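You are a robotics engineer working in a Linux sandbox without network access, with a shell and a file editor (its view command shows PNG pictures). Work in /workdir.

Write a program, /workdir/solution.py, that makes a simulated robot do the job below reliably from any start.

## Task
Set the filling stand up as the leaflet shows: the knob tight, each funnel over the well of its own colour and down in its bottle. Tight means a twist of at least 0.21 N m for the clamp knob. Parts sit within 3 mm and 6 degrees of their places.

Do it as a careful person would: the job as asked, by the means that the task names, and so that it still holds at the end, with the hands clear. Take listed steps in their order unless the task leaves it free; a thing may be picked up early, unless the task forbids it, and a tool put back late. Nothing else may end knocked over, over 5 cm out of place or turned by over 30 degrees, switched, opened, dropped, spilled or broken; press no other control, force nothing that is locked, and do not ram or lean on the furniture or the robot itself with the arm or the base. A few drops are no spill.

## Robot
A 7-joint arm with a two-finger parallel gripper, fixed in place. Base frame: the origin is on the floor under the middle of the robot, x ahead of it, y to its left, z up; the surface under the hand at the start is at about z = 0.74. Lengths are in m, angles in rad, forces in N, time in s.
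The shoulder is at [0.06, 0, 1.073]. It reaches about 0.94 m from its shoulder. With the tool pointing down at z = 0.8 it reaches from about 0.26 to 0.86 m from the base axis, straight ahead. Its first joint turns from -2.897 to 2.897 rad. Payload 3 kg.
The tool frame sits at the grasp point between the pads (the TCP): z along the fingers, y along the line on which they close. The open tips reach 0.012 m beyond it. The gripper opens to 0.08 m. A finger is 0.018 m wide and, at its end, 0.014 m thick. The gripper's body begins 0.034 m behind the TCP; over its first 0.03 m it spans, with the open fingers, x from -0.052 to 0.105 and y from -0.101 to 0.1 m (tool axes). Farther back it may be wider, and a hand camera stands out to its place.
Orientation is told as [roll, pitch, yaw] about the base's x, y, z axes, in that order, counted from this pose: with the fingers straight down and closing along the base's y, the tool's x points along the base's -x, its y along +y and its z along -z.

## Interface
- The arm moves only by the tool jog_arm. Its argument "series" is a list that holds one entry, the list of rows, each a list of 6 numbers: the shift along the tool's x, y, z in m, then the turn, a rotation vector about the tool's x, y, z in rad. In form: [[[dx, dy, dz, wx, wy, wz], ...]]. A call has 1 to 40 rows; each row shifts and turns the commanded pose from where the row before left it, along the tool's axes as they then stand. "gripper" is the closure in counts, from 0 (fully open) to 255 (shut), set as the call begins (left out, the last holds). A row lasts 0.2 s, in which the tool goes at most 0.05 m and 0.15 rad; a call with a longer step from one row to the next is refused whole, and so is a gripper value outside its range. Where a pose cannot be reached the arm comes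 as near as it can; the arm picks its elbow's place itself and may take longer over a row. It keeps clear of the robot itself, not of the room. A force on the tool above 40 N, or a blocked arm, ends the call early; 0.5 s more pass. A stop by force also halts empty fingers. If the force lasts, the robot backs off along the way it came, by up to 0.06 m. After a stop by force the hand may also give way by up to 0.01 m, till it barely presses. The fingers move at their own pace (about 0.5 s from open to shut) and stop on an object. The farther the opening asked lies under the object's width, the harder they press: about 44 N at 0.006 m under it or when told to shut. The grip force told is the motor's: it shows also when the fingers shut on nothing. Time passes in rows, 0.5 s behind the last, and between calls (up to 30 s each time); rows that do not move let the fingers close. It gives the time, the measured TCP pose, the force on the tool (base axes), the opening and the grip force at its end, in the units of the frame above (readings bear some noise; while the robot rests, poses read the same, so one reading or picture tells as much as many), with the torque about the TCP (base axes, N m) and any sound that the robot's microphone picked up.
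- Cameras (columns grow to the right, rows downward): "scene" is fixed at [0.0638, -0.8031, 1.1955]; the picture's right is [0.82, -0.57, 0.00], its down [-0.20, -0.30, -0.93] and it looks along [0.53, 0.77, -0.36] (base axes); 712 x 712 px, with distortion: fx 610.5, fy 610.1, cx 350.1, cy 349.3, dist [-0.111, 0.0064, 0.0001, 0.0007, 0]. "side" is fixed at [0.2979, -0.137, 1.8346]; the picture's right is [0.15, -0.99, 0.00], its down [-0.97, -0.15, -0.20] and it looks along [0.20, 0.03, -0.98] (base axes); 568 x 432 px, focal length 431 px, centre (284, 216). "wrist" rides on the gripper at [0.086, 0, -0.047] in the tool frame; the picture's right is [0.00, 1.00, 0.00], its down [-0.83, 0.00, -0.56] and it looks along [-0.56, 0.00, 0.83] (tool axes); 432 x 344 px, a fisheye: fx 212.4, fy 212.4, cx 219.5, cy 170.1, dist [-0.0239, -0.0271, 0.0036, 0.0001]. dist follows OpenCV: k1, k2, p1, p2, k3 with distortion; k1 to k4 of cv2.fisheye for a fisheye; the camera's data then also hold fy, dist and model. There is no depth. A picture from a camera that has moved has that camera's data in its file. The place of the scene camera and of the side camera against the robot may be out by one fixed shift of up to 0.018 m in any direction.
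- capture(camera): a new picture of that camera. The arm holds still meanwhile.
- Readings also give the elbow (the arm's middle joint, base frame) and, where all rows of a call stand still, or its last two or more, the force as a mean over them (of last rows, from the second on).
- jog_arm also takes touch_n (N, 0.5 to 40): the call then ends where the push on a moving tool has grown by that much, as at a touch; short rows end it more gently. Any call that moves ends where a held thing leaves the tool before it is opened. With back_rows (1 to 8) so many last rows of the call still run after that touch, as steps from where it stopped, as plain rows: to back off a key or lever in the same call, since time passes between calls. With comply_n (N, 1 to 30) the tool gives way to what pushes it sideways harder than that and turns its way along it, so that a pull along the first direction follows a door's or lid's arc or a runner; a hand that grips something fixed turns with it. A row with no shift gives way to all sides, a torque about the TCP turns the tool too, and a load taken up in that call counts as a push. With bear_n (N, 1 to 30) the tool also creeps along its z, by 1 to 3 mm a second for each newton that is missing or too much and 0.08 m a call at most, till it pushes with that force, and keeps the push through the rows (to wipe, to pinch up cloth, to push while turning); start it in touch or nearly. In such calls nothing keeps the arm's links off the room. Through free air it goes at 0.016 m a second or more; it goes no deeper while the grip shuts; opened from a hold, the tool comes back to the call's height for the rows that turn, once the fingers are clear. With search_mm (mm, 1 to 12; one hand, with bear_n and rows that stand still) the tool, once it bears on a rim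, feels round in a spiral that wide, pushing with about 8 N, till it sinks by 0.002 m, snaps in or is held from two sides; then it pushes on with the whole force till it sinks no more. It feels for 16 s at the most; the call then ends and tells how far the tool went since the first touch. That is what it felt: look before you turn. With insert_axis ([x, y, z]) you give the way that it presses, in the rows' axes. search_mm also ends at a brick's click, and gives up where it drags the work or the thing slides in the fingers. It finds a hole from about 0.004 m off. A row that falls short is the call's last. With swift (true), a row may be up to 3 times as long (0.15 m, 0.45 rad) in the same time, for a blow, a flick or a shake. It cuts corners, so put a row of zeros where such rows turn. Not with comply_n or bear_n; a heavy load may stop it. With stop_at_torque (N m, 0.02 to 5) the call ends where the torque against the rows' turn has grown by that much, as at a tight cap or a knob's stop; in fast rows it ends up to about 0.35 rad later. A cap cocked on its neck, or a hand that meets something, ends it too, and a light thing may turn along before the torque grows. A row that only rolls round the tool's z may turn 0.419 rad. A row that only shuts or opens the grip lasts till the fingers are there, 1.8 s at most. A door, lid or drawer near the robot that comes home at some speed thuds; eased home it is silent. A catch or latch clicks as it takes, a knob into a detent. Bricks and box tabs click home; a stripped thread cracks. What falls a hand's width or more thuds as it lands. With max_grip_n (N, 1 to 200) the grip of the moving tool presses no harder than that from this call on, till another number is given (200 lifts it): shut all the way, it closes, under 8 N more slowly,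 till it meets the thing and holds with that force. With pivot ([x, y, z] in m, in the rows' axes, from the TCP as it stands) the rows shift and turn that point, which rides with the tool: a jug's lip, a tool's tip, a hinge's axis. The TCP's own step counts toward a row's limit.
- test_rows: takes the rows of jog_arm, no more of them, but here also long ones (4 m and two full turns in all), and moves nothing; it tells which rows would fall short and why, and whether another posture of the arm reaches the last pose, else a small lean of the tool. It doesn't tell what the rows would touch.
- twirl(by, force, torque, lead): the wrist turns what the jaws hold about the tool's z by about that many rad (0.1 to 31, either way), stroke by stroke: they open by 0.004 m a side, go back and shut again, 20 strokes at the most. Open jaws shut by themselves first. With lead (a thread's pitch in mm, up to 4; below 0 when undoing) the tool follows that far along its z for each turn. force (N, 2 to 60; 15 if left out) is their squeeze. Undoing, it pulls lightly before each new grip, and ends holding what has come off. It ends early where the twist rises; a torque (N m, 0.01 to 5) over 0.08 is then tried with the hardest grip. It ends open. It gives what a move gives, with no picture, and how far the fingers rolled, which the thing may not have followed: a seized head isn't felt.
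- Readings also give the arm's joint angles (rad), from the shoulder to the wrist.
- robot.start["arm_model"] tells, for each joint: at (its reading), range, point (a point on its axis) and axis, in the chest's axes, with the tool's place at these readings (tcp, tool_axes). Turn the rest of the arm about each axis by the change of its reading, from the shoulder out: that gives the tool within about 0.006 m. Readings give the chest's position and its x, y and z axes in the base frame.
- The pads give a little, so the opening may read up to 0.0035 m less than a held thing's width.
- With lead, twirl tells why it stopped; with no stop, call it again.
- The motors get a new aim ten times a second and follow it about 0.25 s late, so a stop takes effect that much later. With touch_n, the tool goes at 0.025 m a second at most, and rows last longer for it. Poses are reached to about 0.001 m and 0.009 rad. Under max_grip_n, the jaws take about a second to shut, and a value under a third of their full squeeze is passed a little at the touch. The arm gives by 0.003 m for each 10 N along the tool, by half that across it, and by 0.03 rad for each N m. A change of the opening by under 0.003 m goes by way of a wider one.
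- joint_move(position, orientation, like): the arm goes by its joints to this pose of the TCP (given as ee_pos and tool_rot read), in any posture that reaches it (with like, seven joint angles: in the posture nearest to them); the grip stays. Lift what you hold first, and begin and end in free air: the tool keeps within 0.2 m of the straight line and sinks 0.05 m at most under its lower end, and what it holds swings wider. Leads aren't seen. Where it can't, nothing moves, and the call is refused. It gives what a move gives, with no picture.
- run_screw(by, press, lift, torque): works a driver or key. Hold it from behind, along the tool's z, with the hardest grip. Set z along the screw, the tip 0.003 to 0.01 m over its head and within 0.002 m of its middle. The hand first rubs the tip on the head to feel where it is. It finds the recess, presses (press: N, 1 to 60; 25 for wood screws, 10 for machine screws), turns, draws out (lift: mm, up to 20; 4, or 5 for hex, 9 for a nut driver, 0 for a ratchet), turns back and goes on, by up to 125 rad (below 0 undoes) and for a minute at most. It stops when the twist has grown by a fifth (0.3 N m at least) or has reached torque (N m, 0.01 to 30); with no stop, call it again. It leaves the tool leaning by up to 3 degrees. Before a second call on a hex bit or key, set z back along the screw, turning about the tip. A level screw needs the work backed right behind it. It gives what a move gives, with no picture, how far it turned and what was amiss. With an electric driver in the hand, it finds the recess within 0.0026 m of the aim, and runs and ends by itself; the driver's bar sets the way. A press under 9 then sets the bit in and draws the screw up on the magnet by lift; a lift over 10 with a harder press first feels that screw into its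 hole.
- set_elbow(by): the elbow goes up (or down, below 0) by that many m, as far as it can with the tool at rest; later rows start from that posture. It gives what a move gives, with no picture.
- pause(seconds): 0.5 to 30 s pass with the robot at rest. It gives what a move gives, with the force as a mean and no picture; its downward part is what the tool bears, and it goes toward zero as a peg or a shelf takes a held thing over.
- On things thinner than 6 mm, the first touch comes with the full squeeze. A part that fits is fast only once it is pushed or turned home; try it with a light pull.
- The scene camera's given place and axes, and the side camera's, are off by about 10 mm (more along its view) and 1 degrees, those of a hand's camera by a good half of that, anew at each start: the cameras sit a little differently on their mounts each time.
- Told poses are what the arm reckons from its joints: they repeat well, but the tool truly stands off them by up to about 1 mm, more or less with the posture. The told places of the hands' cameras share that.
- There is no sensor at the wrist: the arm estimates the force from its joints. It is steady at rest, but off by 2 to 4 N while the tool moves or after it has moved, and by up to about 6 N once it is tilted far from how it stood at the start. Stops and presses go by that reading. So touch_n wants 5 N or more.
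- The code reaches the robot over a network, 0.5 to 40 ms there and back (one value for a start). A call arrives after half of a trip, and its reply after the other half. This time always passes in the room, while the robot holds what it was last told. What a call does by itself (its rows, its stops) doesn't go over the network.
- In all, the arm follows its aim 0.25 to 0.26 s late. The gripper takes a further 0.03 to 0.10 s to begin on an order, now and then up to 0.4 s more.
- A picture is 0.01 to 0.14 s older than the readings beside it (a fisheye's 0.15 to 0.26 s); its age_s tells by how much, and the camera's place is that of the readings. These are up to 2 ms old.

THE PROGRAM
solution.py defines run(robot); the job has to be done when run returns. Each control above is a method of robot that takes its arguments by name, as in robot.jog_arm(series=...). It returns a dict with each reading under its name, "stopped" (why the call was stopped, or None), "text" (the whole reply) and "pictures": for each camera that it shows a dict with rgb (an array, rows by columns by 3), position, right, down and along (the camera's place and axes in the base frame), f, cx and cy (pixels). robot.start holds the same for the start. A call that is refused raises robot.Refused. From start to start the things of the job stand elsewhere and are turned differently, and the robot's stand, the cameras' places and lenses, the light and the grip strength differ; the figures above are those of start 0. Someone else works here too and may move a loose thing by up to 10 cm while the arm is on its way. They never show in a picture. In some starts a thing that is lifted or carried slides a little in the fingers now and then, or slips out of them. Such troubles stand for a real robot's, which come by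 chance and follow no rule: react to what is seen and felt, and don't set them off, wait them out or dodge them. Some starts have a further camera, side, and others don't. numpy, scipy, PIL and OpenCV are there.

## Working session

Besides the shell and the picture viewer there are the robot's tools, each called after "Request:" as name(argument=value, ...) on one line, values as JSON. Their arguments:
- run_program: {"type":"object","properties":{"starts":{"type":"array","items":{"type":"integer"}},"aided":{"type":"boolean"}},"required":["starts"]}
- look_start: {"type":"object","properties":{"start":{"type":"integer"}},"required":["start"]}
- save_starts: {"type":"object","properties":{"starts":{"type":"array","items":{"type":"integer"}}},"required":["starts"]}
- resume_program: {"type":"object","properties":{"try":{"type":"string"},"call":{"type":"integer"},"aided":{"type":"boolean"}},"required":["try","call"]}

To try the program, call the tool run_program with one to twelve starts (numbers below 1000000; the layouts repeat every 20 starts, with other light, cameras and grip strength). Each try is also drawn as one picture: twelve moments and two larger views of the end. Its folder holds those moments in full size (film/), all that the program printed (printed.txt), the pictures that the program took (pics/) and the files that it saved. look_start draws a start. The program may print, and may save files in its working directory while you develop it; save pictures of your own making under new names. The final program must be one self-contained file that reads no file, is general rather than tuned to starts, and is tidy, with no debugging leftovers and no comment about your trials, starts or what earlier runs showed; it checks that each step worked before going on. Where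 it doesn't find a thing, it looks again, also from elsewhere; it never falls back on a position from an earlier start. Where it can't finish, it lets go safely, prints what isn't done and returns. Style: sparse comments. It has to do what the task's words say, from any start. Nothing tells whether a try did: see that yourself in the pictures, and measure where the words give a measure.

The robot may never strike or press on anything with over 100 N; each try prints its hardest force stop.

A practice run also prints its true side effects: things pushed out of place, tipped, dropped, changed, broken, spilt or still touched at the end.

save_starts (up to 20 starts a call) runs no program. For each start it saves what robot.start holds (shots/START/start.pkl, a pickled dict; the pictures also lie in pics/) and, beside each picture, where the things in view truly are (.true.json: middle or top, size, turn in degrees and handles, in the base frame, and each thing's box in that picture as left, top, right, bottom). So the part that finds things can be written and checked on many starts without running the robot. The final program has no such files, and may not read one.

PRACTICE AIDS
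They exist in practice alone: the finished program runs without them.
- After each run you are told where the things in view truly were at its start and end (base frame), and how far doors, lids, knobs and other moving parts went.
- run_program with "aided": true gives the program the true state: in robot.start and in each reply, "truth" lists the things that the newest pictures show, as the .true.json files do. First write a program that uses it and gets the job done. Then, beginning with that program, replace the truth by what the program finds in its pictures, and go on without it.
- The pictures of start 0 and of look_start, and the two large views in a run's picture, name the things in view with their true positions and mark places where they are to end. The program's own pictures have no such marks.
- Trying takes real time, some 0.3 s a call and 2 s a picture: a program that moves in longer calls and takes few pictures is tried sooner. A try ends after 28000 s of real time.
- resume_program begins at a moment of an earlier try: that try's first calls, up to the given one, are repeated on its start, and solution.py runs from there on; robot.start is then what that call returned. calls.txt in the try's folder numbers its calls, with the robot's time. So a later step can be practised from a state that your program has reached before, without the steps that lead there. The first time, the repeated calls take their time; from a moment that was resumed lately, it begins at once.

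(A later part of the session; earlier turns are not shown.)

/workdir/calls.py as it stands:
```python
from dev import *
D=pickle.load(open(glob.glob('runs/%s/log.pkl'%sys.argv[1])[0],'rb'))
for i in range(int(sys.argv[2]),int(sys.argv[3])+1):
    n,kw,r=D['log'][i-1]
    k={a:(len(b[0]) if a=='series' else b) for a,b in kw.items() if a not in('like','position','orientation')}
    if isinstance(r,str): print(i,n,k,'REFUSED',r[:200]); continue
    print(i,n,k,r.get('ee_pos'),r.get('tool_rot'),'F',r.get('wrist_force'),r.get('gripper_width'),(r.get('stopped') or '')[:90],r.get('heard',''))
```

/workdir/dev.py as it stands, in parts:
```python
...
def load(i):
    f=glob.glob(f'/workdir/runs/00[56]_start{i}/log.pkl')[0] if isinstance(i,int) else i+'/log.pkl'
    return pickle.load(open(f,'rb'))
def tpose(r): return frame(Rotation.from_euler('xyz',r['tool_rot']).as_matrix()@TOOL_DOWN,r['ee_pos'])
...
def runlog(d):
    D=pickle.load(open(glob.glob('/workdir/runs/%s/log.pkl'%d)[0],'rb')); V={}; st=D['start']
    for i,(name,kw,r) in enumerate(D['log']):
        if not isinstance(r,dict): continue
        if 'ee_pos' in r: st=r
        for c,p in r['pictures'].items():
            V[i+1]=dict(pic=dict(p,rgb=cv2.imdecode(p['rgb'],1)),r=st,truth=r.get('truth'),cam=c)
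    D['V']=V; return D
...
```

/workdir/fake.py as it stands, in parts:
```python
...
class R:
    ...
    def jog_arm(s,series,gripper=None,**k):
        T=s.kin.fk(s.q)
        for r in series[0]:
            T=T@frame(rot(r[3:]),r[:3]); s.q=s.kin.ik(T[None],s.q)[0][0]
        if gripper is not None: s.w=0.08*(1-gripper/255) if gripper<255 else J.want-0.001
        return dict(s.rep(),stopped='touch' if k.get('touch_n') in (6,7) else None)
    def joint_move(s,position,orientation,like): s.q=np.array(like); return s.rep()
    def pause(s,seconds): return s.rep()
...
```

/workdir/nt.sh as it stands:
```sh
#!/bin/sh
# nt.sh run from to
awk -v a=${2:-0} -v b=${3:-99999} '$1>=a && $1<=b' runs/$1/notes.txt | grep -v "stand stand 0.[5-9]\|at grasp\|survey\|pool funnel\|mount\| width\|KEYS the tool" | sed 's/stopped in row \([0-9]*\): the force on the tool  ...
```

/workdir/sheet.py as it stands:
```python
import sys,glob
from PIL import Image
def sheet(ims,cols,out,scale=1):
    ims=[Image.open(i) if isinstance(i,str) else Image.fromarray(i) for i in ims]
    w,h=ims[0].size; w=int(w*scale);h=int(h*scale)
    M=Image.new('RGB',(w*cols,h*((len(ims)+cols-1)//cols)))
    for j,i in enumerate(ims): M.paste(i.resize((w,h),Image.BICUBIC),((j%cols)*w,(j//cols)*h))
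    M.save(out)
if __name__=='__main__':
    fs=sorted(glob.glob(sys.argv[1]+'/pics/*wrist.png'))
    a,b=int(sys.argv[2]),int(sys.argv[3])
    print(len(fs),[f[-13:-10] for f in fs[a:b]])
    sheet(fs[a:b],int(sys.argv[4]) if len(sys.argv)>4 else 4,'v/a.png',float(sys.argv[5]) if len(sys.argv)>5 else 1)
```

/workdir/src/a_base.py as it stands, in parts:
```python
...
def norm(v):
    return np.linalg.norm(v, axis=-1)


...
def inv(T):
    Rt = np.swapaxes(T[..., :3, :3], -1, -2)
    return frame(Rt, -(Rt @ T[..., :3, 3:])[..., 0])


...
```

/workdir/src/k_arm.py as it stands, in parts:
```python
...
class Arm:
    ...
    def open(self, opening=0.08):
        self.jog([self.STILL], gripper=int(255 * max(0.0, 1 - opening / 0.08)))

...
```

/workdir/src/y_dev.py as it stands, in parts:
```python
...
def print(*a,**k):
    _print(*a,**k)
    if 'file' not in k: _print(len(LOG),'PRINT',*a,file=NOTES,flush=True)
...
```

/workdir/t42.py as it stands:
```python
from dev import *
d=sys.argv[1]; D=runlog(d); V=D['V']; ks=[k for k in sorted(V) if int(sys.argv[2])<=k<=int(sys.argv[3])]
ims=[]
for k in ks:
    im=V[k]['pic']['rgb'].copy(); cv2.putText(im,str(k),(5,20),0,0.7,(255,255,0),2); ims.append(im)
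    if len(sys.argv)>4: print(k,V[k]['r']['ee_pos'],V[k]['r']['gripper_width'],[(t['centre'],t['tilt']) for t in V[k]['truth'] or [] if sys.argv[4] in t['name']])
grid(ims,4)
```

```bash
cd /workdir && ./nt.sh 019_start28 0 130 | cut -c1-130; grep "width\|at grasp" runs/019_start28/notes.txt | head -8; cat runs/019_start24/printed.txt | head; ls runs/019_start24
```

```text
73 confirm bottle 0.42 [1.9 -0.5 0.6] t91.1/90; (1.0mm 0.8deg)
73 plan 2.675 None 28.03 [-3.51 0.89 22.63]
78 approach bottle 0.45 [1.9 -0.5 0.6] t91.1/90; 0.4948 0.9797 (0.2mm 0.1deg)
81 approach bottle 0.41 [1.9 -0.5 0.8] t91.2/90; 0.3686 0.9795 (0.2mm 0.1deg)
83 PRINT Trying again: the fingers missed the bottle
99 confirm bottle 0.41 [2.6 -1.0 0.8] t90.8/90; (1.2mm 0.4deg)
99 plan 2.703 None 28.25 [-3.51 0.89 22.63]
104 approach bottle 0.43 [2.7 -0.9 0.7] t90.8/90; 0.4716 0.9797 (0.3mm 0.1deg)
107 approach bottle 0.41 [2.8 -0.8 0.7] t90.8/90; 0.3753 0.9795 (0.2mm 0.1deg)
109 PRINT Trying again: the fingers missed the bottle
125 confirm bottle 0.40 [1.6 -0.6 0.3] t91.2/90; (0.7mm 0.8deg)
125 plan 2.733 None 27.9 [-3.51 0.89 22.63]
130 approach bottle 0.43 [1.7 -0.7 0.4] t91.3/90; 0.492 0.9797 (0.3mm 0.2deg)
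82 at grasp [-0.21, 0.49, 0.12] (0.5mm 0.2deg)
83 width 0.0432
108 at grasp [0.02, 0.85, 0.4] (0.9mm 0.2deg)
109 width 0.0432
134 at grasp [-0.3, 0.12, -0.56] (0.6mm 0.3deg)
135 width 0.0435
160 at grasp [-0.97, 0.19, 0.19] (1.0mm 0.5deg)
161 width 0.0432
cpu 57 calls 496 t 896
calls.txt
film
film.png
log.pkl
notes.txt
pics
printed.txt
solution.py
```

```bash
cd /workdir && export OMP_NUM_THREADS=1 OPENBLAS_NUM_THREADS=1 && cat > t43.py <<'E'
from dev import *
for f in sorted(glob.glob('runs/01[4-9]*/log.pkl')+glob.glob('runs/02*/log.pkl')):
    if len(sys.argv)>1 and sys.argv[1] not in f: continue
    D=pickle.load(open(f,'rb')); L=D['log']; T=None; s=''; n0=0
    for i,(n,kw,r) in enumerate(L):
        if not isinstance(r,dict): continue
        if r.get('truth') and r['pictures']: T=r['truth']
        if r.get('heard') and r['heard'] not in('click',): s+=' HEARD %s@%d'%(r['heard'],i+1)
        if kw.get('gripper')==255 and T:
            P=tpose(r); t=min(T,key=lambda t:norm(np.array(t['centre'])-P[:3,3])*(0.3 if 'bottle' in t['name'] else 1))
            if 'bottle' in t['name'] and n0<3:
                n0+=1; d=(inv(P)@np.r_[t['centre'],1])[:3]*1000
                s+=' | %.1f %.0fN'%(r['gripper_width']*1000,r['finger_force'])+(' x%.1f y%.1f'%tuple(d[:2]) if t['tilt']==0 else ' lying')
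    print(f[5:-8],s)
E
python3 t43.py; python3 - <<'E'
import pickle
L=pickle.load(open('/workdir/runs/019_start24/log.pkl','rb'))['log']
print(L[75][2]['text']); print([t for t in L[73][2]['truth'] if 'bottle' in t['name']]); print([t for t in L[79][2]['truth'] if 'bottle' in t['name']]); print(L[74][2]['text'])
E
python3 t42.py 019_start24 70 87
```

```text
014_start5  | 24.1 23N x13.1 y-1.0 | 24.1 23N x0.5 y0.6 | 24.1 24N x0.9 y0.2
014_start6  | 24.1 23N x6.9 y-1.5 | 24.3 24N x-0.8 y0.6
015_start0  | 24.4 25N x1.2 y0.4 | 24.6 26N x0.7 y0.7
015_start5  | 24.1 23N x13.9 y-1.4 | 23.5 25N x-1.4 y0.1
015_start6  | 24.1 23N x7.8 y-1.1 | 24.0 27N x-0.3 y1.3
015_start9  | 24.1 28N lying | 24.5 28N x0.5 y0.7
016_start0  | 24.2 26N x-0.2 y0.5 | 24.4 25N x1.4 y-0.2
016_start5  | 23.5 23N x14.0 y0.0 | 24.5 24N x-0.6 y0.1 | 23.5 25N x1.2 y-0.5
016_start6  | 24.3 24N x6.7 y-1.0 | 24.5 24N x-1.9 y-0.3
016_start9  | 23.4 28N lying | 24.5 28N x0.1 y0.6
018_start20  | 23.5 34N x2.2 y-0.9 | 24.4 33N x1.1 y0.9
018_start21  | 45.5 22N lying | 24.7 23N lying | 24.5 23N x0.2 y-0.3
018_start27  | 44.6 28N lying | 24.3 28N lying | 24.3 29N x-1.2 y-0.2
018_start29  | 23.5 23N lying | 45.4 23N lying | 24.6 25N lying
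019_start22  | 24.1 22N x33.1 y1.2 | 23.8 22N x12.0 y0.2 HEARD thud@421 | 56.9 22N x-81.5 y51.7 HEARD thud@518
019_start23  | 24.1 25N x-0.1 y0.9 | 23.1 26N x15.1 y0.1
019_start24  HEARD crack@76 | 22.1 31N x-0.1 y-1.2 | 24.1 31N x0.0 y0.5
019_start28  | 43.2 25N lying | 43.2 25N lying | 43.5 26N lying
019_start31  | 23.1 27N lying | 23.9 27N x-0.9 y1.1 HEARD thud@188
019_start32  | 45.1 28N lying | 24.4 28N lying | 24.4 28N x8.0 y1.5
t: 110.8
ee_pos: [0.7301, 0.1195, 0.8921]
tool_rot: [0.0, 0.002, -1.135]
wrist_force: [0.7, -0.1, 0.0]
mean force: [0.61, 0.18, 0.14]
torque: [0.14, 0.12, 0.22]
gripper_width: 0.0221
finger_force: 31.3
joint angles: [0.176, 0.604, 0.0, 1.674, 0.003, 0.864, 1.309]
elbow: [0.3039, 0.0428, 1.2861]
joints allow a turn about the tool's z of: [1.222, -5.411]
chest position: [0.0, -0.0001, 1.073]
chest axes: [[1.0, 0.0, 0.0], [0.0, 1.0, 0.0], [0.0, 0.0, 1.0]]
heard: crack
[{'name': 'open bottle', 'centre': [0.449, 0.158, 0.817], 'size': [0.05, 0.048, 0.154], 'yaw': -54.0, 'tilt': 0, 'foot_top_z': [0.74, 0.894]}, {'name': 'open bottle', 'centre': [0.729, 0.119, 0.825], 'size': [0.05, 0.048, 0.154], 'yaw': -179.0, 'tilt': 0, 'foot_top_z': [0.748, 0.902]}]
[{'name': 'open bottle', 'centre': [0.449, 0.158, 0.817], 'size': [0.05, 0.048, 0.154], 'yaw': -54.0, 'tilt': 0, 'foot_top_z': [0.74, 0.894]}, {'name': 'open bottle', 'centre': [0.729, 0.119, 0.925], 'size': [0.05, 0.048, 0.154], 'yaw': -178.0, 'tilt': 0, 'foot_top_z': [0.848, 1.002]}]
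t: 109.4
ee_pos: [0.7301, 0.1195, 0.8919]
tool_rot: [0.0, 0.002, -1.135]
wrist_force: [0.6, 0.2, 0.3]
torque: [0.1, 0.1, 0.26]
gripper_width: 0.0479
finger_force: 0.1
joint angles: [0.176, 0.606, 0.0, 1.674, 0.003, 0.864, 1.309]
elbow: [0.3039, 0.0428, 1.2861]
joints allow a turn about the tool's z of: [1.222, -5.411]
chest position: [0.0, -0.0001, 1.073]
chest axes: [[1.0, 0.0, 0.0], [0.0, 1.0, 0.0], [0.0, 0.0, 1.0]]
```

View /workdir/v/a.png

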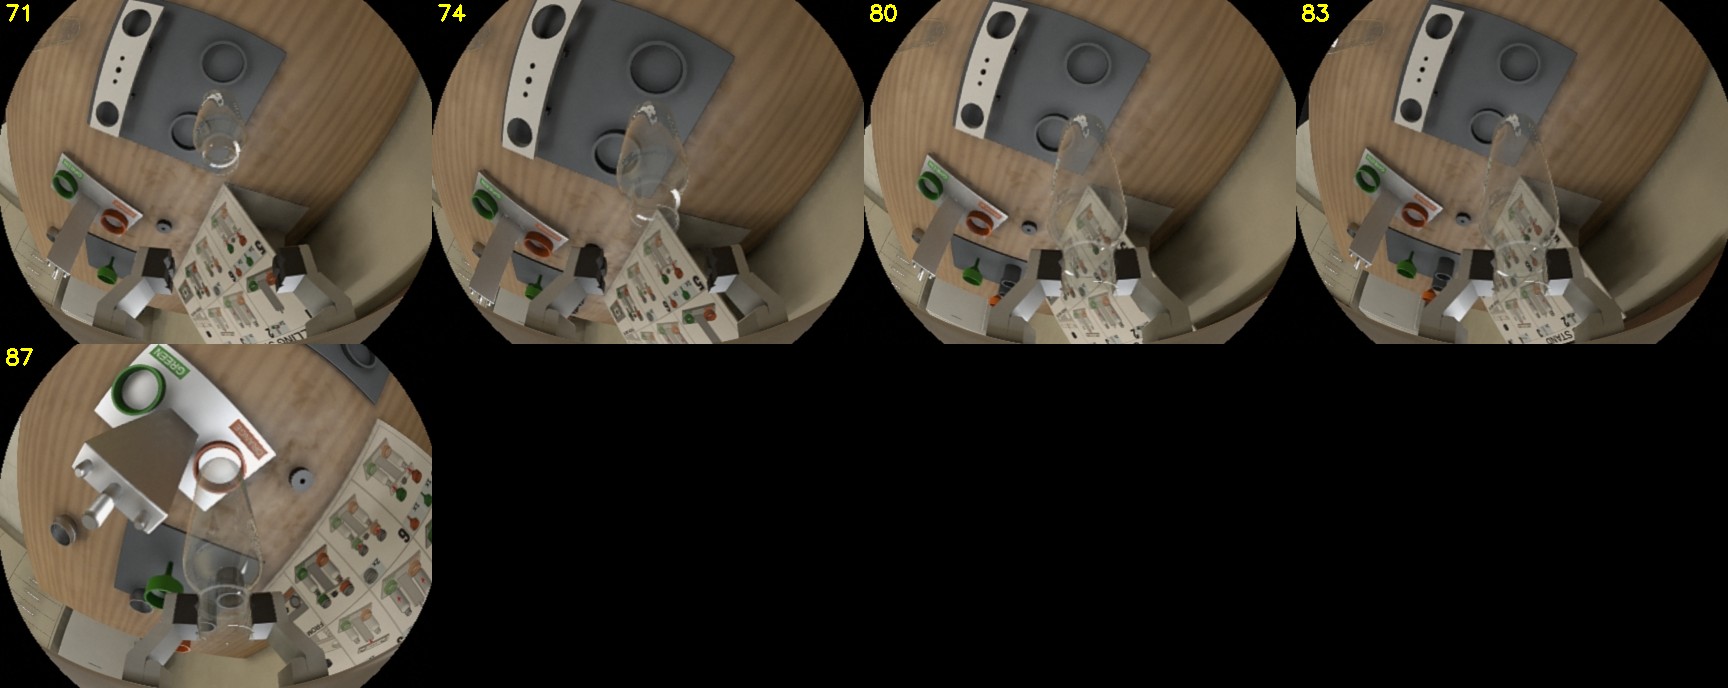

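```bash
cd /workdir && ./nt.sh 019_start31 180 290 | cut -c1-130 | grep -v approach; python3 calls.py 019_start31 180 250 | grep -v "capture\|pause" | cut -c1-170 | grep -n -B3 -A1 "left\|force\|thud"; echo; ./nt.sh 019_start22 60 600 | grep -v "approach\|over\|wind\|twirl\|held\|sits" | cut -c1-130
```

```text
186 held bridge 0.7566 0.7928 0.03618 [-0.38 0.46 0.16] (0.6mm 0.3deg)
188 KEYS heard=thud
188 PRINT Trying again: a move was stopped: the held thing left the tool; the commanded pose is now the measured one
202 confirm bridge 0.03 [36.0 -122.2 -19.2] t0.0/0 y-76.0; (4.7mm 0.0deg)
218 pool bridge 0.79 [-0.7 0.4 -0.7] t0.0/0 y0.4; bridge 0.79 [-0.7 0.4 -0.6] t0.0/0 y0.4; bridge 0.31 [-11.7 -47.1 -0.3] t0.0/0 y
218 find again bridge 0.22 bridge 0.79 [-0.7 0.4 -0.7] t0.0/0 y0.4;
229 confirm bridge 0.83 [-0.4 0.9 -0.6] t0.0/0 y0.1; (0.5mm 0.4deg)
229 plan 0.4856 0.069 0 [0.0 0.0 11.0]
238 PRINT Trying again: the fingers missed the bridge
252 recheck knob 0.3887
252 confirm bridge 0.81 [-0.4 0.4 -0.4] t0.0/0 y0.0; (1.1mm 0.1deg)
252 plan 0.4207 0.069 1.207e-06 [0.0 0.0 11.0]
266 held bridge 0.7462 0.747 0.0008881 [1.12 0.07 0.24] (1.2mm 0.2deg)
270 held bridge 0.7665 0.7748 0.008304 [1.15 0.07 0.15] (1.2mm 0.1deg)
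273 held bridge 0.7677 0.7757 0.008068 [1.13 0.07 0.16] (1.2mm 0.1deg)
274 over bridge 0.81 [1.5 0.9 -5.2] t0.4/0 y-1.3; [-0.05 0.09 33.96]
275 down -0.001243 [-0.7 -1.2 1.2] touch 20
288 recheck knob 0.3682
288 confirm bridge 0.73 [-0.1 0.8 -0.2] t0.0/0 y-0.4; (1.3mm 0.4deg)
288 sits bridge [0.23 -0.22 -0.97] 3.195e-06
3-183 jog_arm {'series': 5, 'touch_n': 12} [0.5395, 0.1338, 0.7845] [-0.002, -0.003, 1.712] F [-0.3, -1.2, -1.1] 0.0517  
4-184 jog_arm {'series': 17, 'touch_n': 20} [0.54, 0.1338, 0.8645] [0.007, -0.002, 1.712] F [-1.3, -0.2, -0.7] 0.0519  
5-187 joint_move {} [0.539, 0.134, 1.0043] [0.007, -0.002, 1.712] F [0.1, -1.3, -0.8] 0.0519  
6:188 joint_move {} [0.592, -0.0293, 1.0024] [0.003, 0.0, 0.314] F [-0.6, -1.2, -0.6] 0.0 the held thing left the tool; the commanded pose is now the measured one thud
7-189 joint_move {} [0.5701, 0.0086, 0.9527] [0.002, 0.002, -1.105] F [-0.9, -1.8, 1.8] 0.0  
--
29-231 jog_arm {'series': 1, 'gripper': 19} [0.5583, 0.0968, 0.8704] [-0.003, 0.0, 1.325] F [-0.6, -0.9, 1.1] 0.0739  
30-234 jog_arm {'series': 12, 'touch_n': 9} [0.5581, 0.0971, 0.8102] [-0.003, 0.002, 1.333] F [0.4, -2.2, -0.2] 0.0739  
31-237 jog_arm {'series': 9, 'touch_n': 9} [0.5589, 0.0975, 0.7723] [0.005, -0.002, 1.328] F [-1.1, 0.0, 5.1] 0.0741  
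32:238 jog_arm {'series': 1, 'gripper': 255, 'max_grip_n': 30} [0.558, 0.0979, 0.7722] [0.014, 0.0, 1.328] F [-1.5, -1.9, 5.0] 0.0643 stopped in row 1: the force on the tool
33-239 jog_arm {'series': 1, 'gripper': 19} [0.558, 0.0979, 0.7722] [0.014, 0.0, 1.328] F [-0.3, -2.2, 0.1] 0.0743  

67 confirm bottle 0.36 [1.9 -0.9 -2.2] t0.0/0; (1.3mm 1.1deg)
67 plan 0.537 0.063 25.88 [0.02 0.03 150.46]
75 PRINT Trying again: the bottle seems to have moved
88 confirm bottle 0.35 [0.5 -0.6 -2.7] t0.0/0; (1.7mm 0.0deg)
88 plan 0.5607 0.063 30 [0.0 0.0 145.0]
122 down 0.0002961 [0.7 0.2 2.3] touch 17
134 confirm bottle 0.29 [0.2 -0.9 1.9] t0.0/0; (3.0mm 0.0deg)
144 confirm bottle 0.40 [0.3 -0.9 1.0] t0.0/0; (2.5mm 0.6deg)
144 plan 0.1891 0.063 11.77 [0.12 -0.62 143.74]
171 down 0.002268 [-0.6 -0.9 1.2] touch 17
183 confirm bottle 0.23 [0.3 -1.5 -1.2] t0.0/0; (0.9mm 0.0deg)
195 confirm bridge 0.85 [1.4 -1.5 -0.3] t0.0/0 y-0.1; (1.7mm 0.1deg)
195 plan 1.264e-08 0.069 0 [0.0 0.0 5.0]
223 down -0.0005834 [-1.2 -0.3 3.4] touch 20
235 confirm bridge 0.73 [0.4 -1.3 -0.3] t0.0/0 y0.2; (0.3mm 0.1deg)
248 confirm knob 0.73 [-0.0 -1.2 -0.6] t0.0/0; (2.0mm 3.5deg)
248 plan 0.0401 0.0515 1.198 [0.05 0.25 17.66]
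272 down -0.0004497 [-0.2 -0.9 2.6] touch 11
286 confirm knob 0.68 [0.6 -1.3 -0.3] t0.0/0; (1.1mm 0.0deg)
322 confirm knob 0.57 [0.9 -1.2 -1.1] t0.0/0; (1.3mm 0.1deg)
336 confirm funnel 0.75 [-0.4 -1.4 -0.6] t75.2/75; (1.7mm 2.0deg)
336 plan 1.256 0.0995 31.8 [-3.16 -0.99 76.29]
377 down 0.0002734 [0.8 0.5 0.6] touch 36
391 confirm funnel 0.75 [0.7 -0.9 -0.3] t0.0/0; (1.5mm 0.0deg)
403 confirm funnel 0.80 [0.5 -1.9 0.0] t0.0/0; (3.5mm 0.1deg)
403 plan 0.1722 0.0995 0 [0.0 0.0 59.8]
421 KEYS heard=thud
431 confirm funnel 0.00 [3.6 -3.1 -4.0] t0.0/0; (6.5mm 0.0deg)
445 find again funnel 0.22 funnel 0.52 [-0.5 -1.2 -0.8] t75.6/75;
456 confirm funnel 0.66 [0.5 -1.3 -1.2] t75.3/75; (1.2mm 0.3deg)
456 plan 2.159 0.0995 14.69 [0.0 0.0 77.8]
467 PRINT Trying again: the funnel slipped out
480 confirm funnel 0.18 [-28.7 4.6 -9.3] t0.0/0; (2.1mm 0.0deg)
494 find again funnel 0.22
518 KEYS heard=thud
530 confirm funnel 0.00 [-26.8 3.0 -3.0] t0.2/0; (6.0mm 0.2deg)
544 pool
544 pool
544 pool
544 find again funnel 0.22
589 find again funnel inf funnel 0.72 [0.4 -0.7 -2.6] t68.3/67;
600 confirm funnel 0.75 [0.6 -0.2 -0.9] t67.0/67; (1.2mm 1.3deg)
600 plan 0.6595 0.0995 38.48 [0.0 -0.0 70.6]
```

```bash
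cd /workdir && export OMP_NUM_THREADS=1 OPENBLAS_NUM_THREADS=1 && python3 calls.py 019_start22 404 424 | grep -v "capture\|pause" | cut -c1-170;  python3 calls.py 019_start22 456 520 | grep -v "capture\|pause" | cut -c1-170; grep -a "PRINT\|held funnel" runs/019_start22/notes.txt | cut -c1-120; python3 t42.py 019_start31 218 252 bridge; python3 - <<'E'
from dev import *
D=runlog('019_start22'); V=D['V']; last=None
for k in sorted(V):
    if 400<k<610:
        f=sorted([(t['centre'],t['tilt']) for t in V[k]['truth'] if t['name']=='filling funnel' and t['centre']!=[0.497, 0.532, 0.923]])
        if f!=last and f: print(k,f)
        last=f or last
E
```

```text
404 joint_move {} [0.7274, 0.3589, 0.9081] [0.0, 0.0, 3.108] F [-0.4, -0.8, 1.0] 0.0799  
405 jog_arm {'series': 1, 'gripper': 0} [0.7275, 0.3588, 0.9079] [0.0, 0.0, 3.11] F [-0.4, -0.7, 0.9] 0.0799  
408 jog_arm {'series': 12, 'touch_n': 9} [0.7277, 0.3586, 0.8482] [0.0, 0.0, 3.11] F [-0.9, -0.5, 2.1] 0.0799  
411 jog_arm {'series': 10, 'touch_n': 9} [0.7269, 0.3591, 0.8073] [0.0, 0.0, 3.11] F [-0.5, -1.3, 1.7] 0.0799  
412 jog_arm {'series': 1, 'gripper': 255, 'max_grip_n': 30} [0.727, 0.3591, 0.8073] [0.0, 0.0, 3.11] F [-0.9, -1.1, 1.7] 0.0576  
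413 jog_arm {'series': 6, 'touch_n': 12} [0.7267, 0.3592, 0.8275] [0.0, 0.0, 3.11] F [-1.2, -1.5, 2.2] 0.0576  
414 jog_arm {'series': 16, 'touch_n': 20} [0.7265, 0.3594, 0.9067] [0.0, 0.0, 3.119] F [-0.6, 0.0, 0.4] 0.0576  
417 jog_arm {'series': 2, 'touch_n': 9} [0.7269, 0.3596, 0.9318] [0.0, 0.0, 3.119] F [-0.9, -1.5, 0.2] 0.0576  
420 jog_arm {'series': 2, 'touch_n': 9} [0.7264, 0.3588, 0.9066] [0.0, 0.0, 3.119] F [-2.0, -1.4, 0.7] 0.0576  
421 joint_move {} [0.7263, 0.3583, 1.0466] [-0.003, -0.002, 3.119] F [-0.1, -2.5, 0.9] 0.0 the held thing left the tool; the commanded pose is now the measured one thud
422 joint_move {} [0.7507, 0.3398, 0.898] [0.0, 0.0, 2.588] F [-0.9, -1.7, 1.1] 0.0  
457 joint_move {} [0.6913, 0.4414, 0.8711] [0.002, -0.255, 1.651] F [0.1, -1.0, 1.1] 0.0  
458 jog_arm {'series': 1, 'gripper': 0} [0.6913, 0.4402, 0.8712] [0.002, -0.255, 1.651] F [-0.2, -1.6, 1.3] 0.0799  
461 jog_arm {'series': 13, 'touch_n': 9} [0.6902, 0.4497, 0.8113] [0.002, -0.253, 1.651] F [-1.1, -1.8, 1.0] 0.0799  
464 jog_arm {'series': 9, 'touch_n': 9} [0.6913, 0.4516, 0.7711] [0.002, -0.255, 1.651] F [-2.4, -1.5, 1.4] 0.0799  
465 jog_arm {'series': 1, 'gripper': 255, 'max_grip_n': 30} [0.6913, 0.4516, 0.7713] [-0.003, -0.255, 1.653] F [-1.7, -1.6, 1.4] 0.0569  
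466 jog_arm {'series': 6, 'touch_n': 12} [0.6905, 0.451, 0.7924] [0.003, -0.255, 1.651] F [-0.4, -1.6, 1.0] 0.0518  
467 jog_arm {'series': 16, 'touch_n': 20} [0.6916, 0.4402, 0.8705] [0.002, -0.255, 1.642] F [-0.3, -2.0, 1.1] 0.0518  
468 joint_move {} [0.6945, 0.3331, 0.8979] [0.002, 0.0, 1.564] F [-0.8, -0.6, 1.8] 0.0518  
471 joint_move {} [0.6846, 0.358, 0.9331] [0.0, 0.0, 0.518] F [-0.8, -1.8, 1.6] 0.0508  
472 joint_move {} [0.6707, 0.3819, 0.9677] [0.0, 0.0, -0.522] F [-0.1, -1.7, 0.4] 0.0508  
473 joint_move {} [0.6712, 0.3826, 0.8983] [0.0, 0.0, -0.52] F [-0.1, -1.0, 0.4] 0.0508  
476 joint_move {} [0.6713, 0.3826, 0.9684] [0.002, -0.002, -0.531] F [-0.8, -1.2, 0.3] 0.0508  
477 joint_move {} [0.7012, 0.3743, 0.934] [0.002, 0.0, 1.299] F [-0.7, -1.0, 0.2] 0.0497  
478 joint_move {} [0.7286, 0.3623, 0.8976] [0.0, -0.002, 3.131] F [-1.0, -0.5, 1.0] 0.0497  
481 joint_move {} [0.7264, 0.3223, 1.0157] [-0.181, 0.298, 3.108] F [-0.3, -0.8, 1.1] 0.0497  
484 joint_move {} [0.6327, 0.229, 0.9691] [-0.304, -0.171, 1.596] F [-0.2, -0.5, -0.2] 0.049  
487 joint_move {} [0.5955, 0.307, 0.9693] [0.002, -0.342, 0.529] F [-0.2, -2.2, 0.9] 0.049  
488 joint_move {} [0.5487, 0.3792, 0.9698] [0.305, -0.173, -0.555] F [1.0, -0.9, 0.1] 0.049  
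491 joint_move {} [0.6148, 0.4245, 0.9845] [0.168, -0.068, -0.798] F [0.1, -1.0, -0.1] 0.049  
492 joint_move {} [0.6482, 0.4514, 0.9999] [0.002, 0.003, -1.049] F [-0.7, -2.2, 1.1] 0.049  
495 joint_move {} [0.6361, 0.2397, 1.0682] [-0.091, 0.085, -0.466] F [-2.2, -1.4, 0.7] 0.049  
496 joint_move {} [0.5353, 0.0655, 1.1001] [-0.005, 0.249, 0.131] F [-0.6, -1.4, 0.9] 0.049  
499 joint_move {} [0.4771, 0.2377, 1.0999] [0.004, 0.246, 0.518] F [-0.9, -0.8, 0.8] 0.0479  
502 joint_move {} [0.3587, 0.3752, 1.1001] [0.0, 0.251, 0.894] F [-1.4, -0.3, 1.1] 0.0479  
505 joint_move {} [0.1995, 0.4592, 1.0998] [-0.002, 0.253, 1.274] F [-0.5, -1.1, 2.0] 0.0479  
508 joint_move {} [0.0186, 0.4777, 1.1004] [-0.003, 0.253, 1.656] F [-0.7, -1.0, 1.9] 0.0479  
511 joint_move {} [0.0282, 0.5951, 1.1022] [0.014, 0.229, 1.63] F [-0.9, -0.9, 0.6] 0.0479  
512 joint_move {} [0.0417, 0.6889, 1.0698] [-0.002, 0.203, 1.595] F [-0.8, 0.1, 1.2] 0.0479  
515 joint_move {} [0.28, 0.6538, 1.0699] [0.0, 0.196, 1.244] F [-1.4, -0.8, 1.1] 0.0479  
518 joint_move {} [0.463, 0.5598, 1.0697] [0.002, 0.204, 0.943] F [3.3, -4.7, 1.3] 0.0 the held thing left the tool; the commanded pose is now the measured one thud
519 joint_move {} [0.6693, 0.3505, 1.0375] [0.005, 0.002, 0.523] F [0.9, -1.9, 1.0] 0.0  
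520 joint_move {} [0.6684, 0.3507, 0.8982] [-0.002, 0.0, 0.524] F [-0.9, -0.6, 1.6] 0.0  
75 PRINT Trying again: the bottle seems to have moved
349 held funnel 0.7429 0.7428 -0.0001479 [-0.03, -0.09, 0.38] (0.6mm 0.4deg)
355 held funnel 0.7557 0.7566 0.0008558 [-0.3, -0.16, 0.28] (0.5mm 0.1deg)
372 held funnel 0.7101 0.7133 0.003196 [-0.0, -0.21, 0.45] (1.1mm 1.0deg)
375 held funnel 0.725 0.7276 0.002585 [-0.08, -0.2, 0.51] (1.1mm 0.9deg)
416 held funnel 0.07224 0.6337 0.5615 [-0.46, -0.24, 9.04] (9.1mm 0.0deg)
420 held funnel 0.1026 0.6488 0.513 [-0.49, -0.22, 9.05] (9.1mm 0.0deg)
421 PRINT Trying again: a move was stopped: the held thing left the tool; the commanded pose is now the measured one
467 PRINT Trying again: the funnel slipped out
518 PRINT Trying again: a move was stopped: the held thing left the tool; the commanded pose is now the measured one
614 held funnel 0.7706 0.7809 0.01029 [-0.9, -0.37, -1.52] (2.9mm 3.1deg)
619 held funnel 0.7428 0.7914 0.04865 [-1.23, -0.37, -1.08] (3.1mm 3.0deg)
636 held funnel 0.7529 0.7976 0.04471 [-1.6, -0.34, -0.63] (3.4mm 2.8deg)
639 held funnel 0.7493 0.8141 0.06475 [-1.63, -0.39, -0.66] (3.5mm 3.0deg)
643 held funnel 0.7809 0.8338 0.04947 [-1.64, -0.37, -0.66] (3.5mm 3.0deg)
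754 PRINT cpu 87 calls 754 t 1218
218 [0.596, 0.0765, 0.9732] 0.0 [([0.559, 0.096, 0.765], 0)]
221 [0.5479, 0.1385, 0.902] 0.0 [([0.559, 0.096, 0.765], 0)]
225 [0.5266, 0.0666, 0.902] 0.0 [([0.559, 0.096, 0.765], 0)]
229 [0.6001, 0.0841, 0.9024] 0.0 [([0.559, 0.096, 0.765], 0)]
233 [0.5582, 0.0968, 0.8704] 0.0739 [([0.559, 0.096, 0.765], 0)]
236 [0.5581, 0.0972, 0.8104] 0.0739 [([0.559, 0.096, 0.765], 0)]
243 [0.5466, 0.0556, 0.9023] 0.0743 [([0.558, 0.097, 0.765], 0)]
247 [0.6006, 0.1077, 0.9026] 0.0743 [([0.558, 0.097, 0.765], 0)]
252 [0.5286, 0.129, 0.9023] 0.0743 [([0.558, 0.097, 0.765], 0)]
403 [([0.496, 0.532, 0.923], 0), ([0.727, 0.361, 0.788], 0)]
416 [([0.496, 0.532, 0.923], 0), ([0.727, 0.361, 0.879], 0)]
419 [([0.496, 0.532, 0.923], 0), ([0.727, 0.361, 0.904], 0)]
424 [([0.496, 0.532, 0.923], 0), ([0.693, 0.416, 0.763], 75)]
470 [([0.496, 0.532, 0.923], 0), ([0.694, 0.295, 0.879], 91)]
475 [([0.496, 0.532, 0.923], 0), ([0.637, 0.404, 0.879], 92)]
480 [([0.496, 0.532, 0.923], 0), ([0.767, 0.363, 0.877], 94)]
483 [([0.496, 0.532, 0.923], 0), ([0.77, 0.326, 1.008], 111)]
486 [([0.496, 0.532, 0.923], 0), ([0.639, 0.194, 0.942], 84)]
490 [([0.496, 0.532, 0.923], 0), ([0.521, 0.404, 0.943], 85)]
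494 [([0.496, 0.532, 0.923], 0), ([0.628, 0.487, 0.979], 95)]
498 [([0.492, 0.061, 1.089], 109), ([0.496, 0.532, 0.923], 0)]
501 [([0.438, 0.216, 1.088], 110), ([0.496, 0.532, 0.923], 0)]
504 [([0.331, 0.341, 1.088], 110), ([0.496, 0.532, 0.923], 0)]
507 [([0.186, 0.417, 1.088], 110), ([0.496, 0.532, 0.923], 0)]
510 [([0.022, 0.433, 1.088], 110), ([0.496, 0.532, 0.923], 0)]
514 [([0.042, 0.646, 1.056], 107), ([0.496, 0.532, 0.923], 0)]
517 [([0.264, 0.612, 1.055], 107), ([0.496, 0.532, 0.923], 0)]
522 [([0.155, 0.528, 0.76], 67), ([0.496, 0.532, 0.923], 0)]
```

View /workdir/v/a.png

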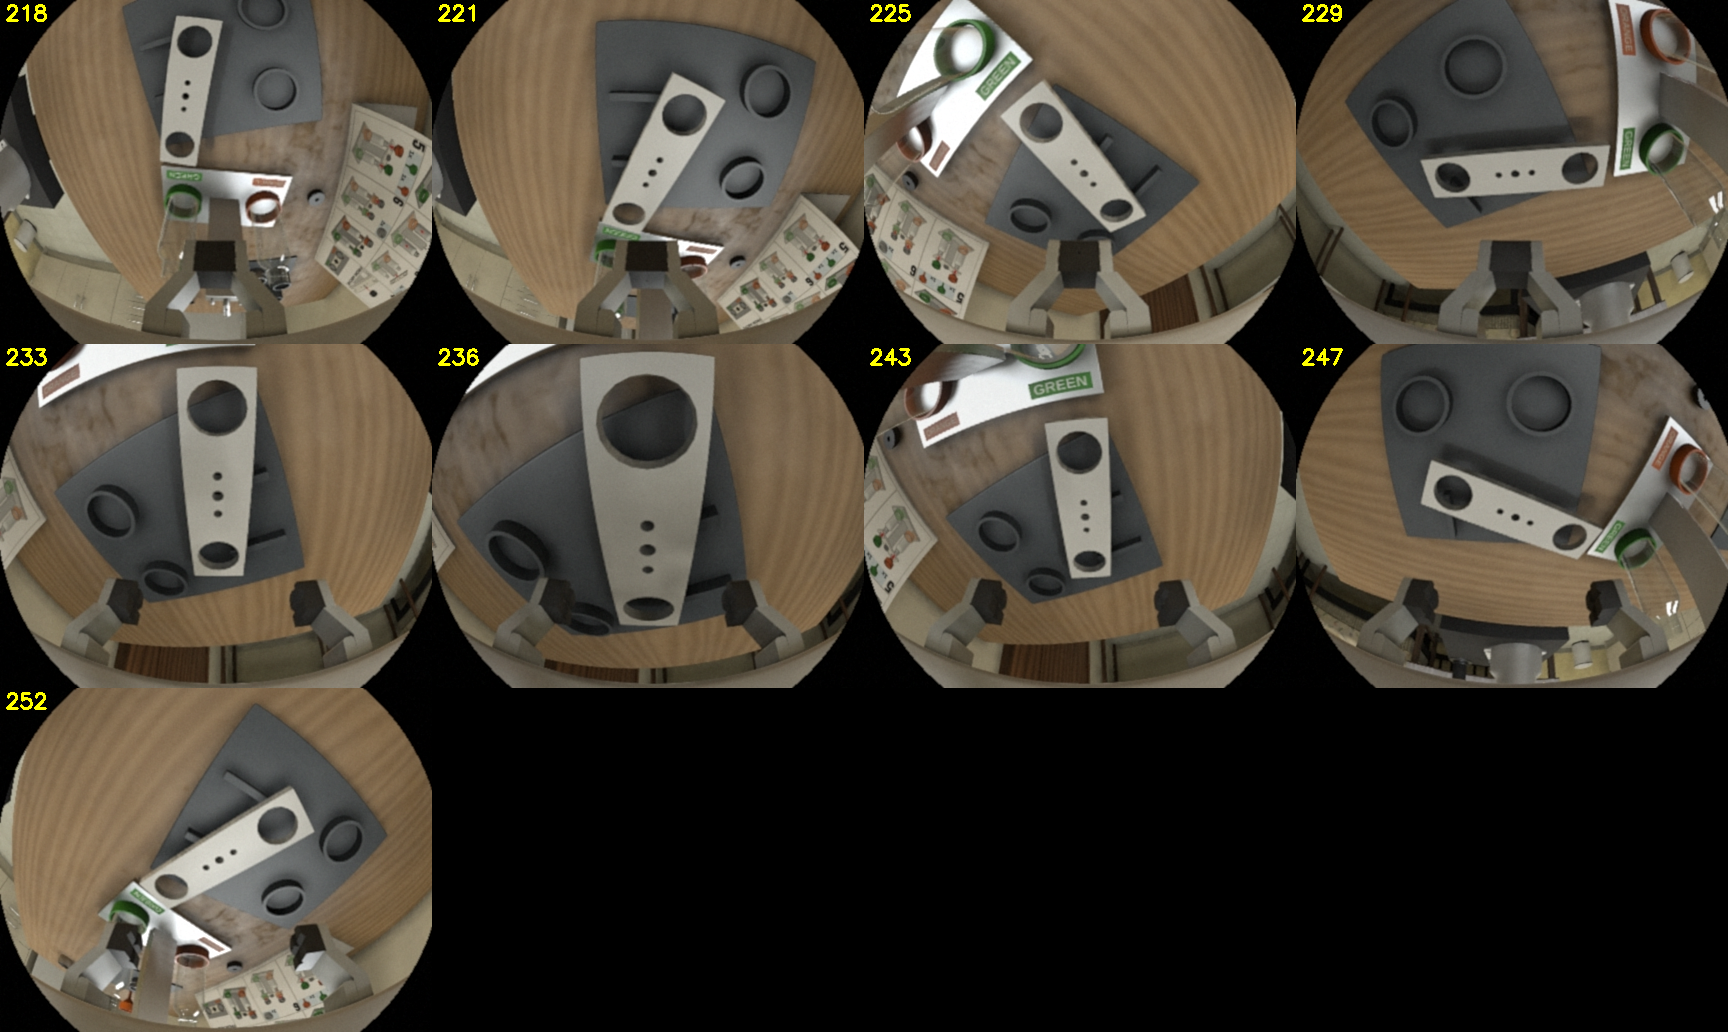

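```bash
cd /workdir && cat > solution.py <<'E'
def run(robot):
    S=[[[0.0]*6]]
    def p(tag,r): print(tag,r['t'],r['gripper_width'],r['finger_force'],r.get('heard'),r['stopped'])
    for f in (6,6,10,14,18,22,26,30,35,40,200):
        p(f,robot.jog_arm(series=S,gripper=255,max_grip_n=f))
E
head -80 runs/019_start24/calls.txt | tail -7 | cut -c1-100
```

```text
74 106.7 s capture
75 109.4 s jog_arm
76 110.8 s jog_arm
77 112.3 s jog_arm
78 116.0 s jog_arm
79 117.0 s pause
80 117.0 s capture
```

Request:
resume_program(try="019_start24", call=75)

```text
start 24: the program ran to its end; ended at 121 s after 11 calls; force stops 0; side effects: filler bottle1 is still touched; picture: runs/020_start24/film.png
truly, at the start (base frame, m): filling stand middle [0.563, -0.163, 0.845], turned 159.0 degrees; funnel bridge middle [0.583, 0.12, 0.765], turned -90.0 degrees; open bottle middle [0.449, 0.158, 0.817], turned -54.0 degrees; filling funnel middle [0.72, -0.589, 0.78], turned -66.0 degrees; strainer cup middle [0.419, -0.406, 0.756], turned -43.0 degrees; open bottle middle [0.729, 0.119, 0.825], turned -179.0 degrees; filling funnel middle [0.63, -0.382, 0.788], turned 130.0 degrees; strainer cup middle [0.608, -0.508, 0.764], turned 170.0 degrees; clamp knob middle [0.732, -0.155, 0.749], turned 47.0 degrees; parts board middle [0.658, 0.12, 0.751], turned -90.0 degrees
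truly, at the end (base frame, m): filling stand middle [0.563, -0.163, 0.845], turned 159.0 degrees; funnel bridge middle [0.583, 0.12, 0.765], turned -90.0 degrees; open bottle middle [0.449, 0.158, 0.817], turned -54.0 degrees; filling funnel middle [0.72, -0.589, 0.78], turned -66.0 degrees; strainer cup middle [0.419, -0.406, 0.756], turned -43.0 degrees; open bottle middle [0.73, 0.12, 0.825], turned -178.0 degrees; filling funnel middle [0.63, -0.382, 0.788], turned 130.0 degrees; strainer cup middle [0.608, -0.508, 0.764], turned 170.0 degrees; clamp knob middle [0.732, -0.155, 0.749], turned 47.0 degrees; parts board middle [0.658, 0.12, 0.751], turned -90.0 degrees; leaflet middle [0.906, -0.205, 0.873], turned -86.0 degrees
6 111.7 0.0252 6.9 None None
6 112.4 0.0252 6.9 None None
10 113.6 0.0248 9.0 None None
14 114.8 0.0248 11.8 None None
18 116.0 0.0245 17.7 None None
22 116.7 0.0245 17.9 None None
26 117.4 0.0241 23.7 None None
30 118.6 0.0231 28.3 None None
35 119.3 0.0231 27.3 None None
40 120.0 0.0231 27.2 None None
200 120.7 0.0231 27.3 None None
```

```bash
cd /workdir && cat > solution.py <<'E'
import numpy as np
from scipy.spatial.transform import Rotation
def run(robot):
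    S=[[[0.0]*6]]
    def p(tag,r): print(tag,r['t'],r['ee_pos'],r['gripper_width'],r['finger_force'],r.get('heard'),r['stopped']); return r
    for f in (6,18): r=p(f,robot.jog_arm(series=S,gripper=255,max_grip_n=f))
    r=p('up',robot.jog_arm(series=[[[0,0,-0.02,0,0,0]]*11]))
    r=p('mv',robot.joint_move(position=[0.55,0.4,1.13],orientation=[0.0,0.3,-1.1]))
    p('open',robot.jog_arm(series=S,gripper=0))
    p('w',robot.pause(seconds=5))
E
```

```text
(no output)
```

Request:
resume_program(try="019_start24", call=75)

```text
start 24: the program ran to its end; ended at 123 s after 6 calls; force stops 0; side effects: none; picture: runs/021_start24/film.png
truly, at the start (base frame, m): filling stand middle [0.563, -0.163, 0.845], turned 159.0 degrees; funnel bridge middle [0.583, 0.12, 0.765], turned -90.0 degrees; open bottle middle [0.449, 0.158, 0.817], turned -54.0 degrees; filling funnel middle [0.72, -0.589, 0.78], turned -66.0 degrees; strainer cup middle [0.419, -0.406, 0.756], turned -43.0 degrees; open bottle middle [0.729, 0.119, 0.825], turned -179.0 degrees; filling funnel middle [0.63, -0.382, 0.788], turned 130.0 degrees; strainer cup middle [0.608, -0.508, 0.764], turned 170.0 degrees; clamp knob middle [0.732, -0.155, 0.749], turned 47.0 degrees; parts board middle [0.658, 0.12, 0.751], turned -90.0 degrees
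truly, at the end (base frame, m): filling stand middle [0.563, -0.163, 0.845], turned 159.0 degrees; funnel bridge middle [0.583, 0.12, 0.765], turned -90.0 degrees; open bottle middle [0.449, 0.158, 0.817], turned -54.0 degrees; filling funnel middle [0.72, -0.589, 0.78], turned -66.0 degrees; strainer cup middle [0.419, -0.406, 0.756], turned -43.0 degrees; open bottle middle [0.618, 0.381, 0.764], turned 32.0 degrees; filling funnel middle [0.63, -0.382, 0.788], turned 130.0 degrees; strainer cup middle [0.608, -0.508, 0.764], turned 170.0 degrees; clamp knob middle [0.732, -0.155, 0.749], turned 47.0 degrees
6 111.7 [0.7302, 0.1194, 0.8918] 0.0252 6.9 None None
18 112.9 [0.7302, 0.1194, 0.8918] 0.0245 16.8 None None
up 115.6 [0.7303, 0.1194, 1.1119] 0.0245 16.8 None None
mv 116.7 [0.5488, 0.4004, 1.1305] 0.0245 16.4 None None
open 117.8 [0.5496, 0.3998, 1.1299] 0.0799 0.0 thud None
w 123.3 [0.5497, 0.3998, 1.1299] 0.0799 0.0 None None
```

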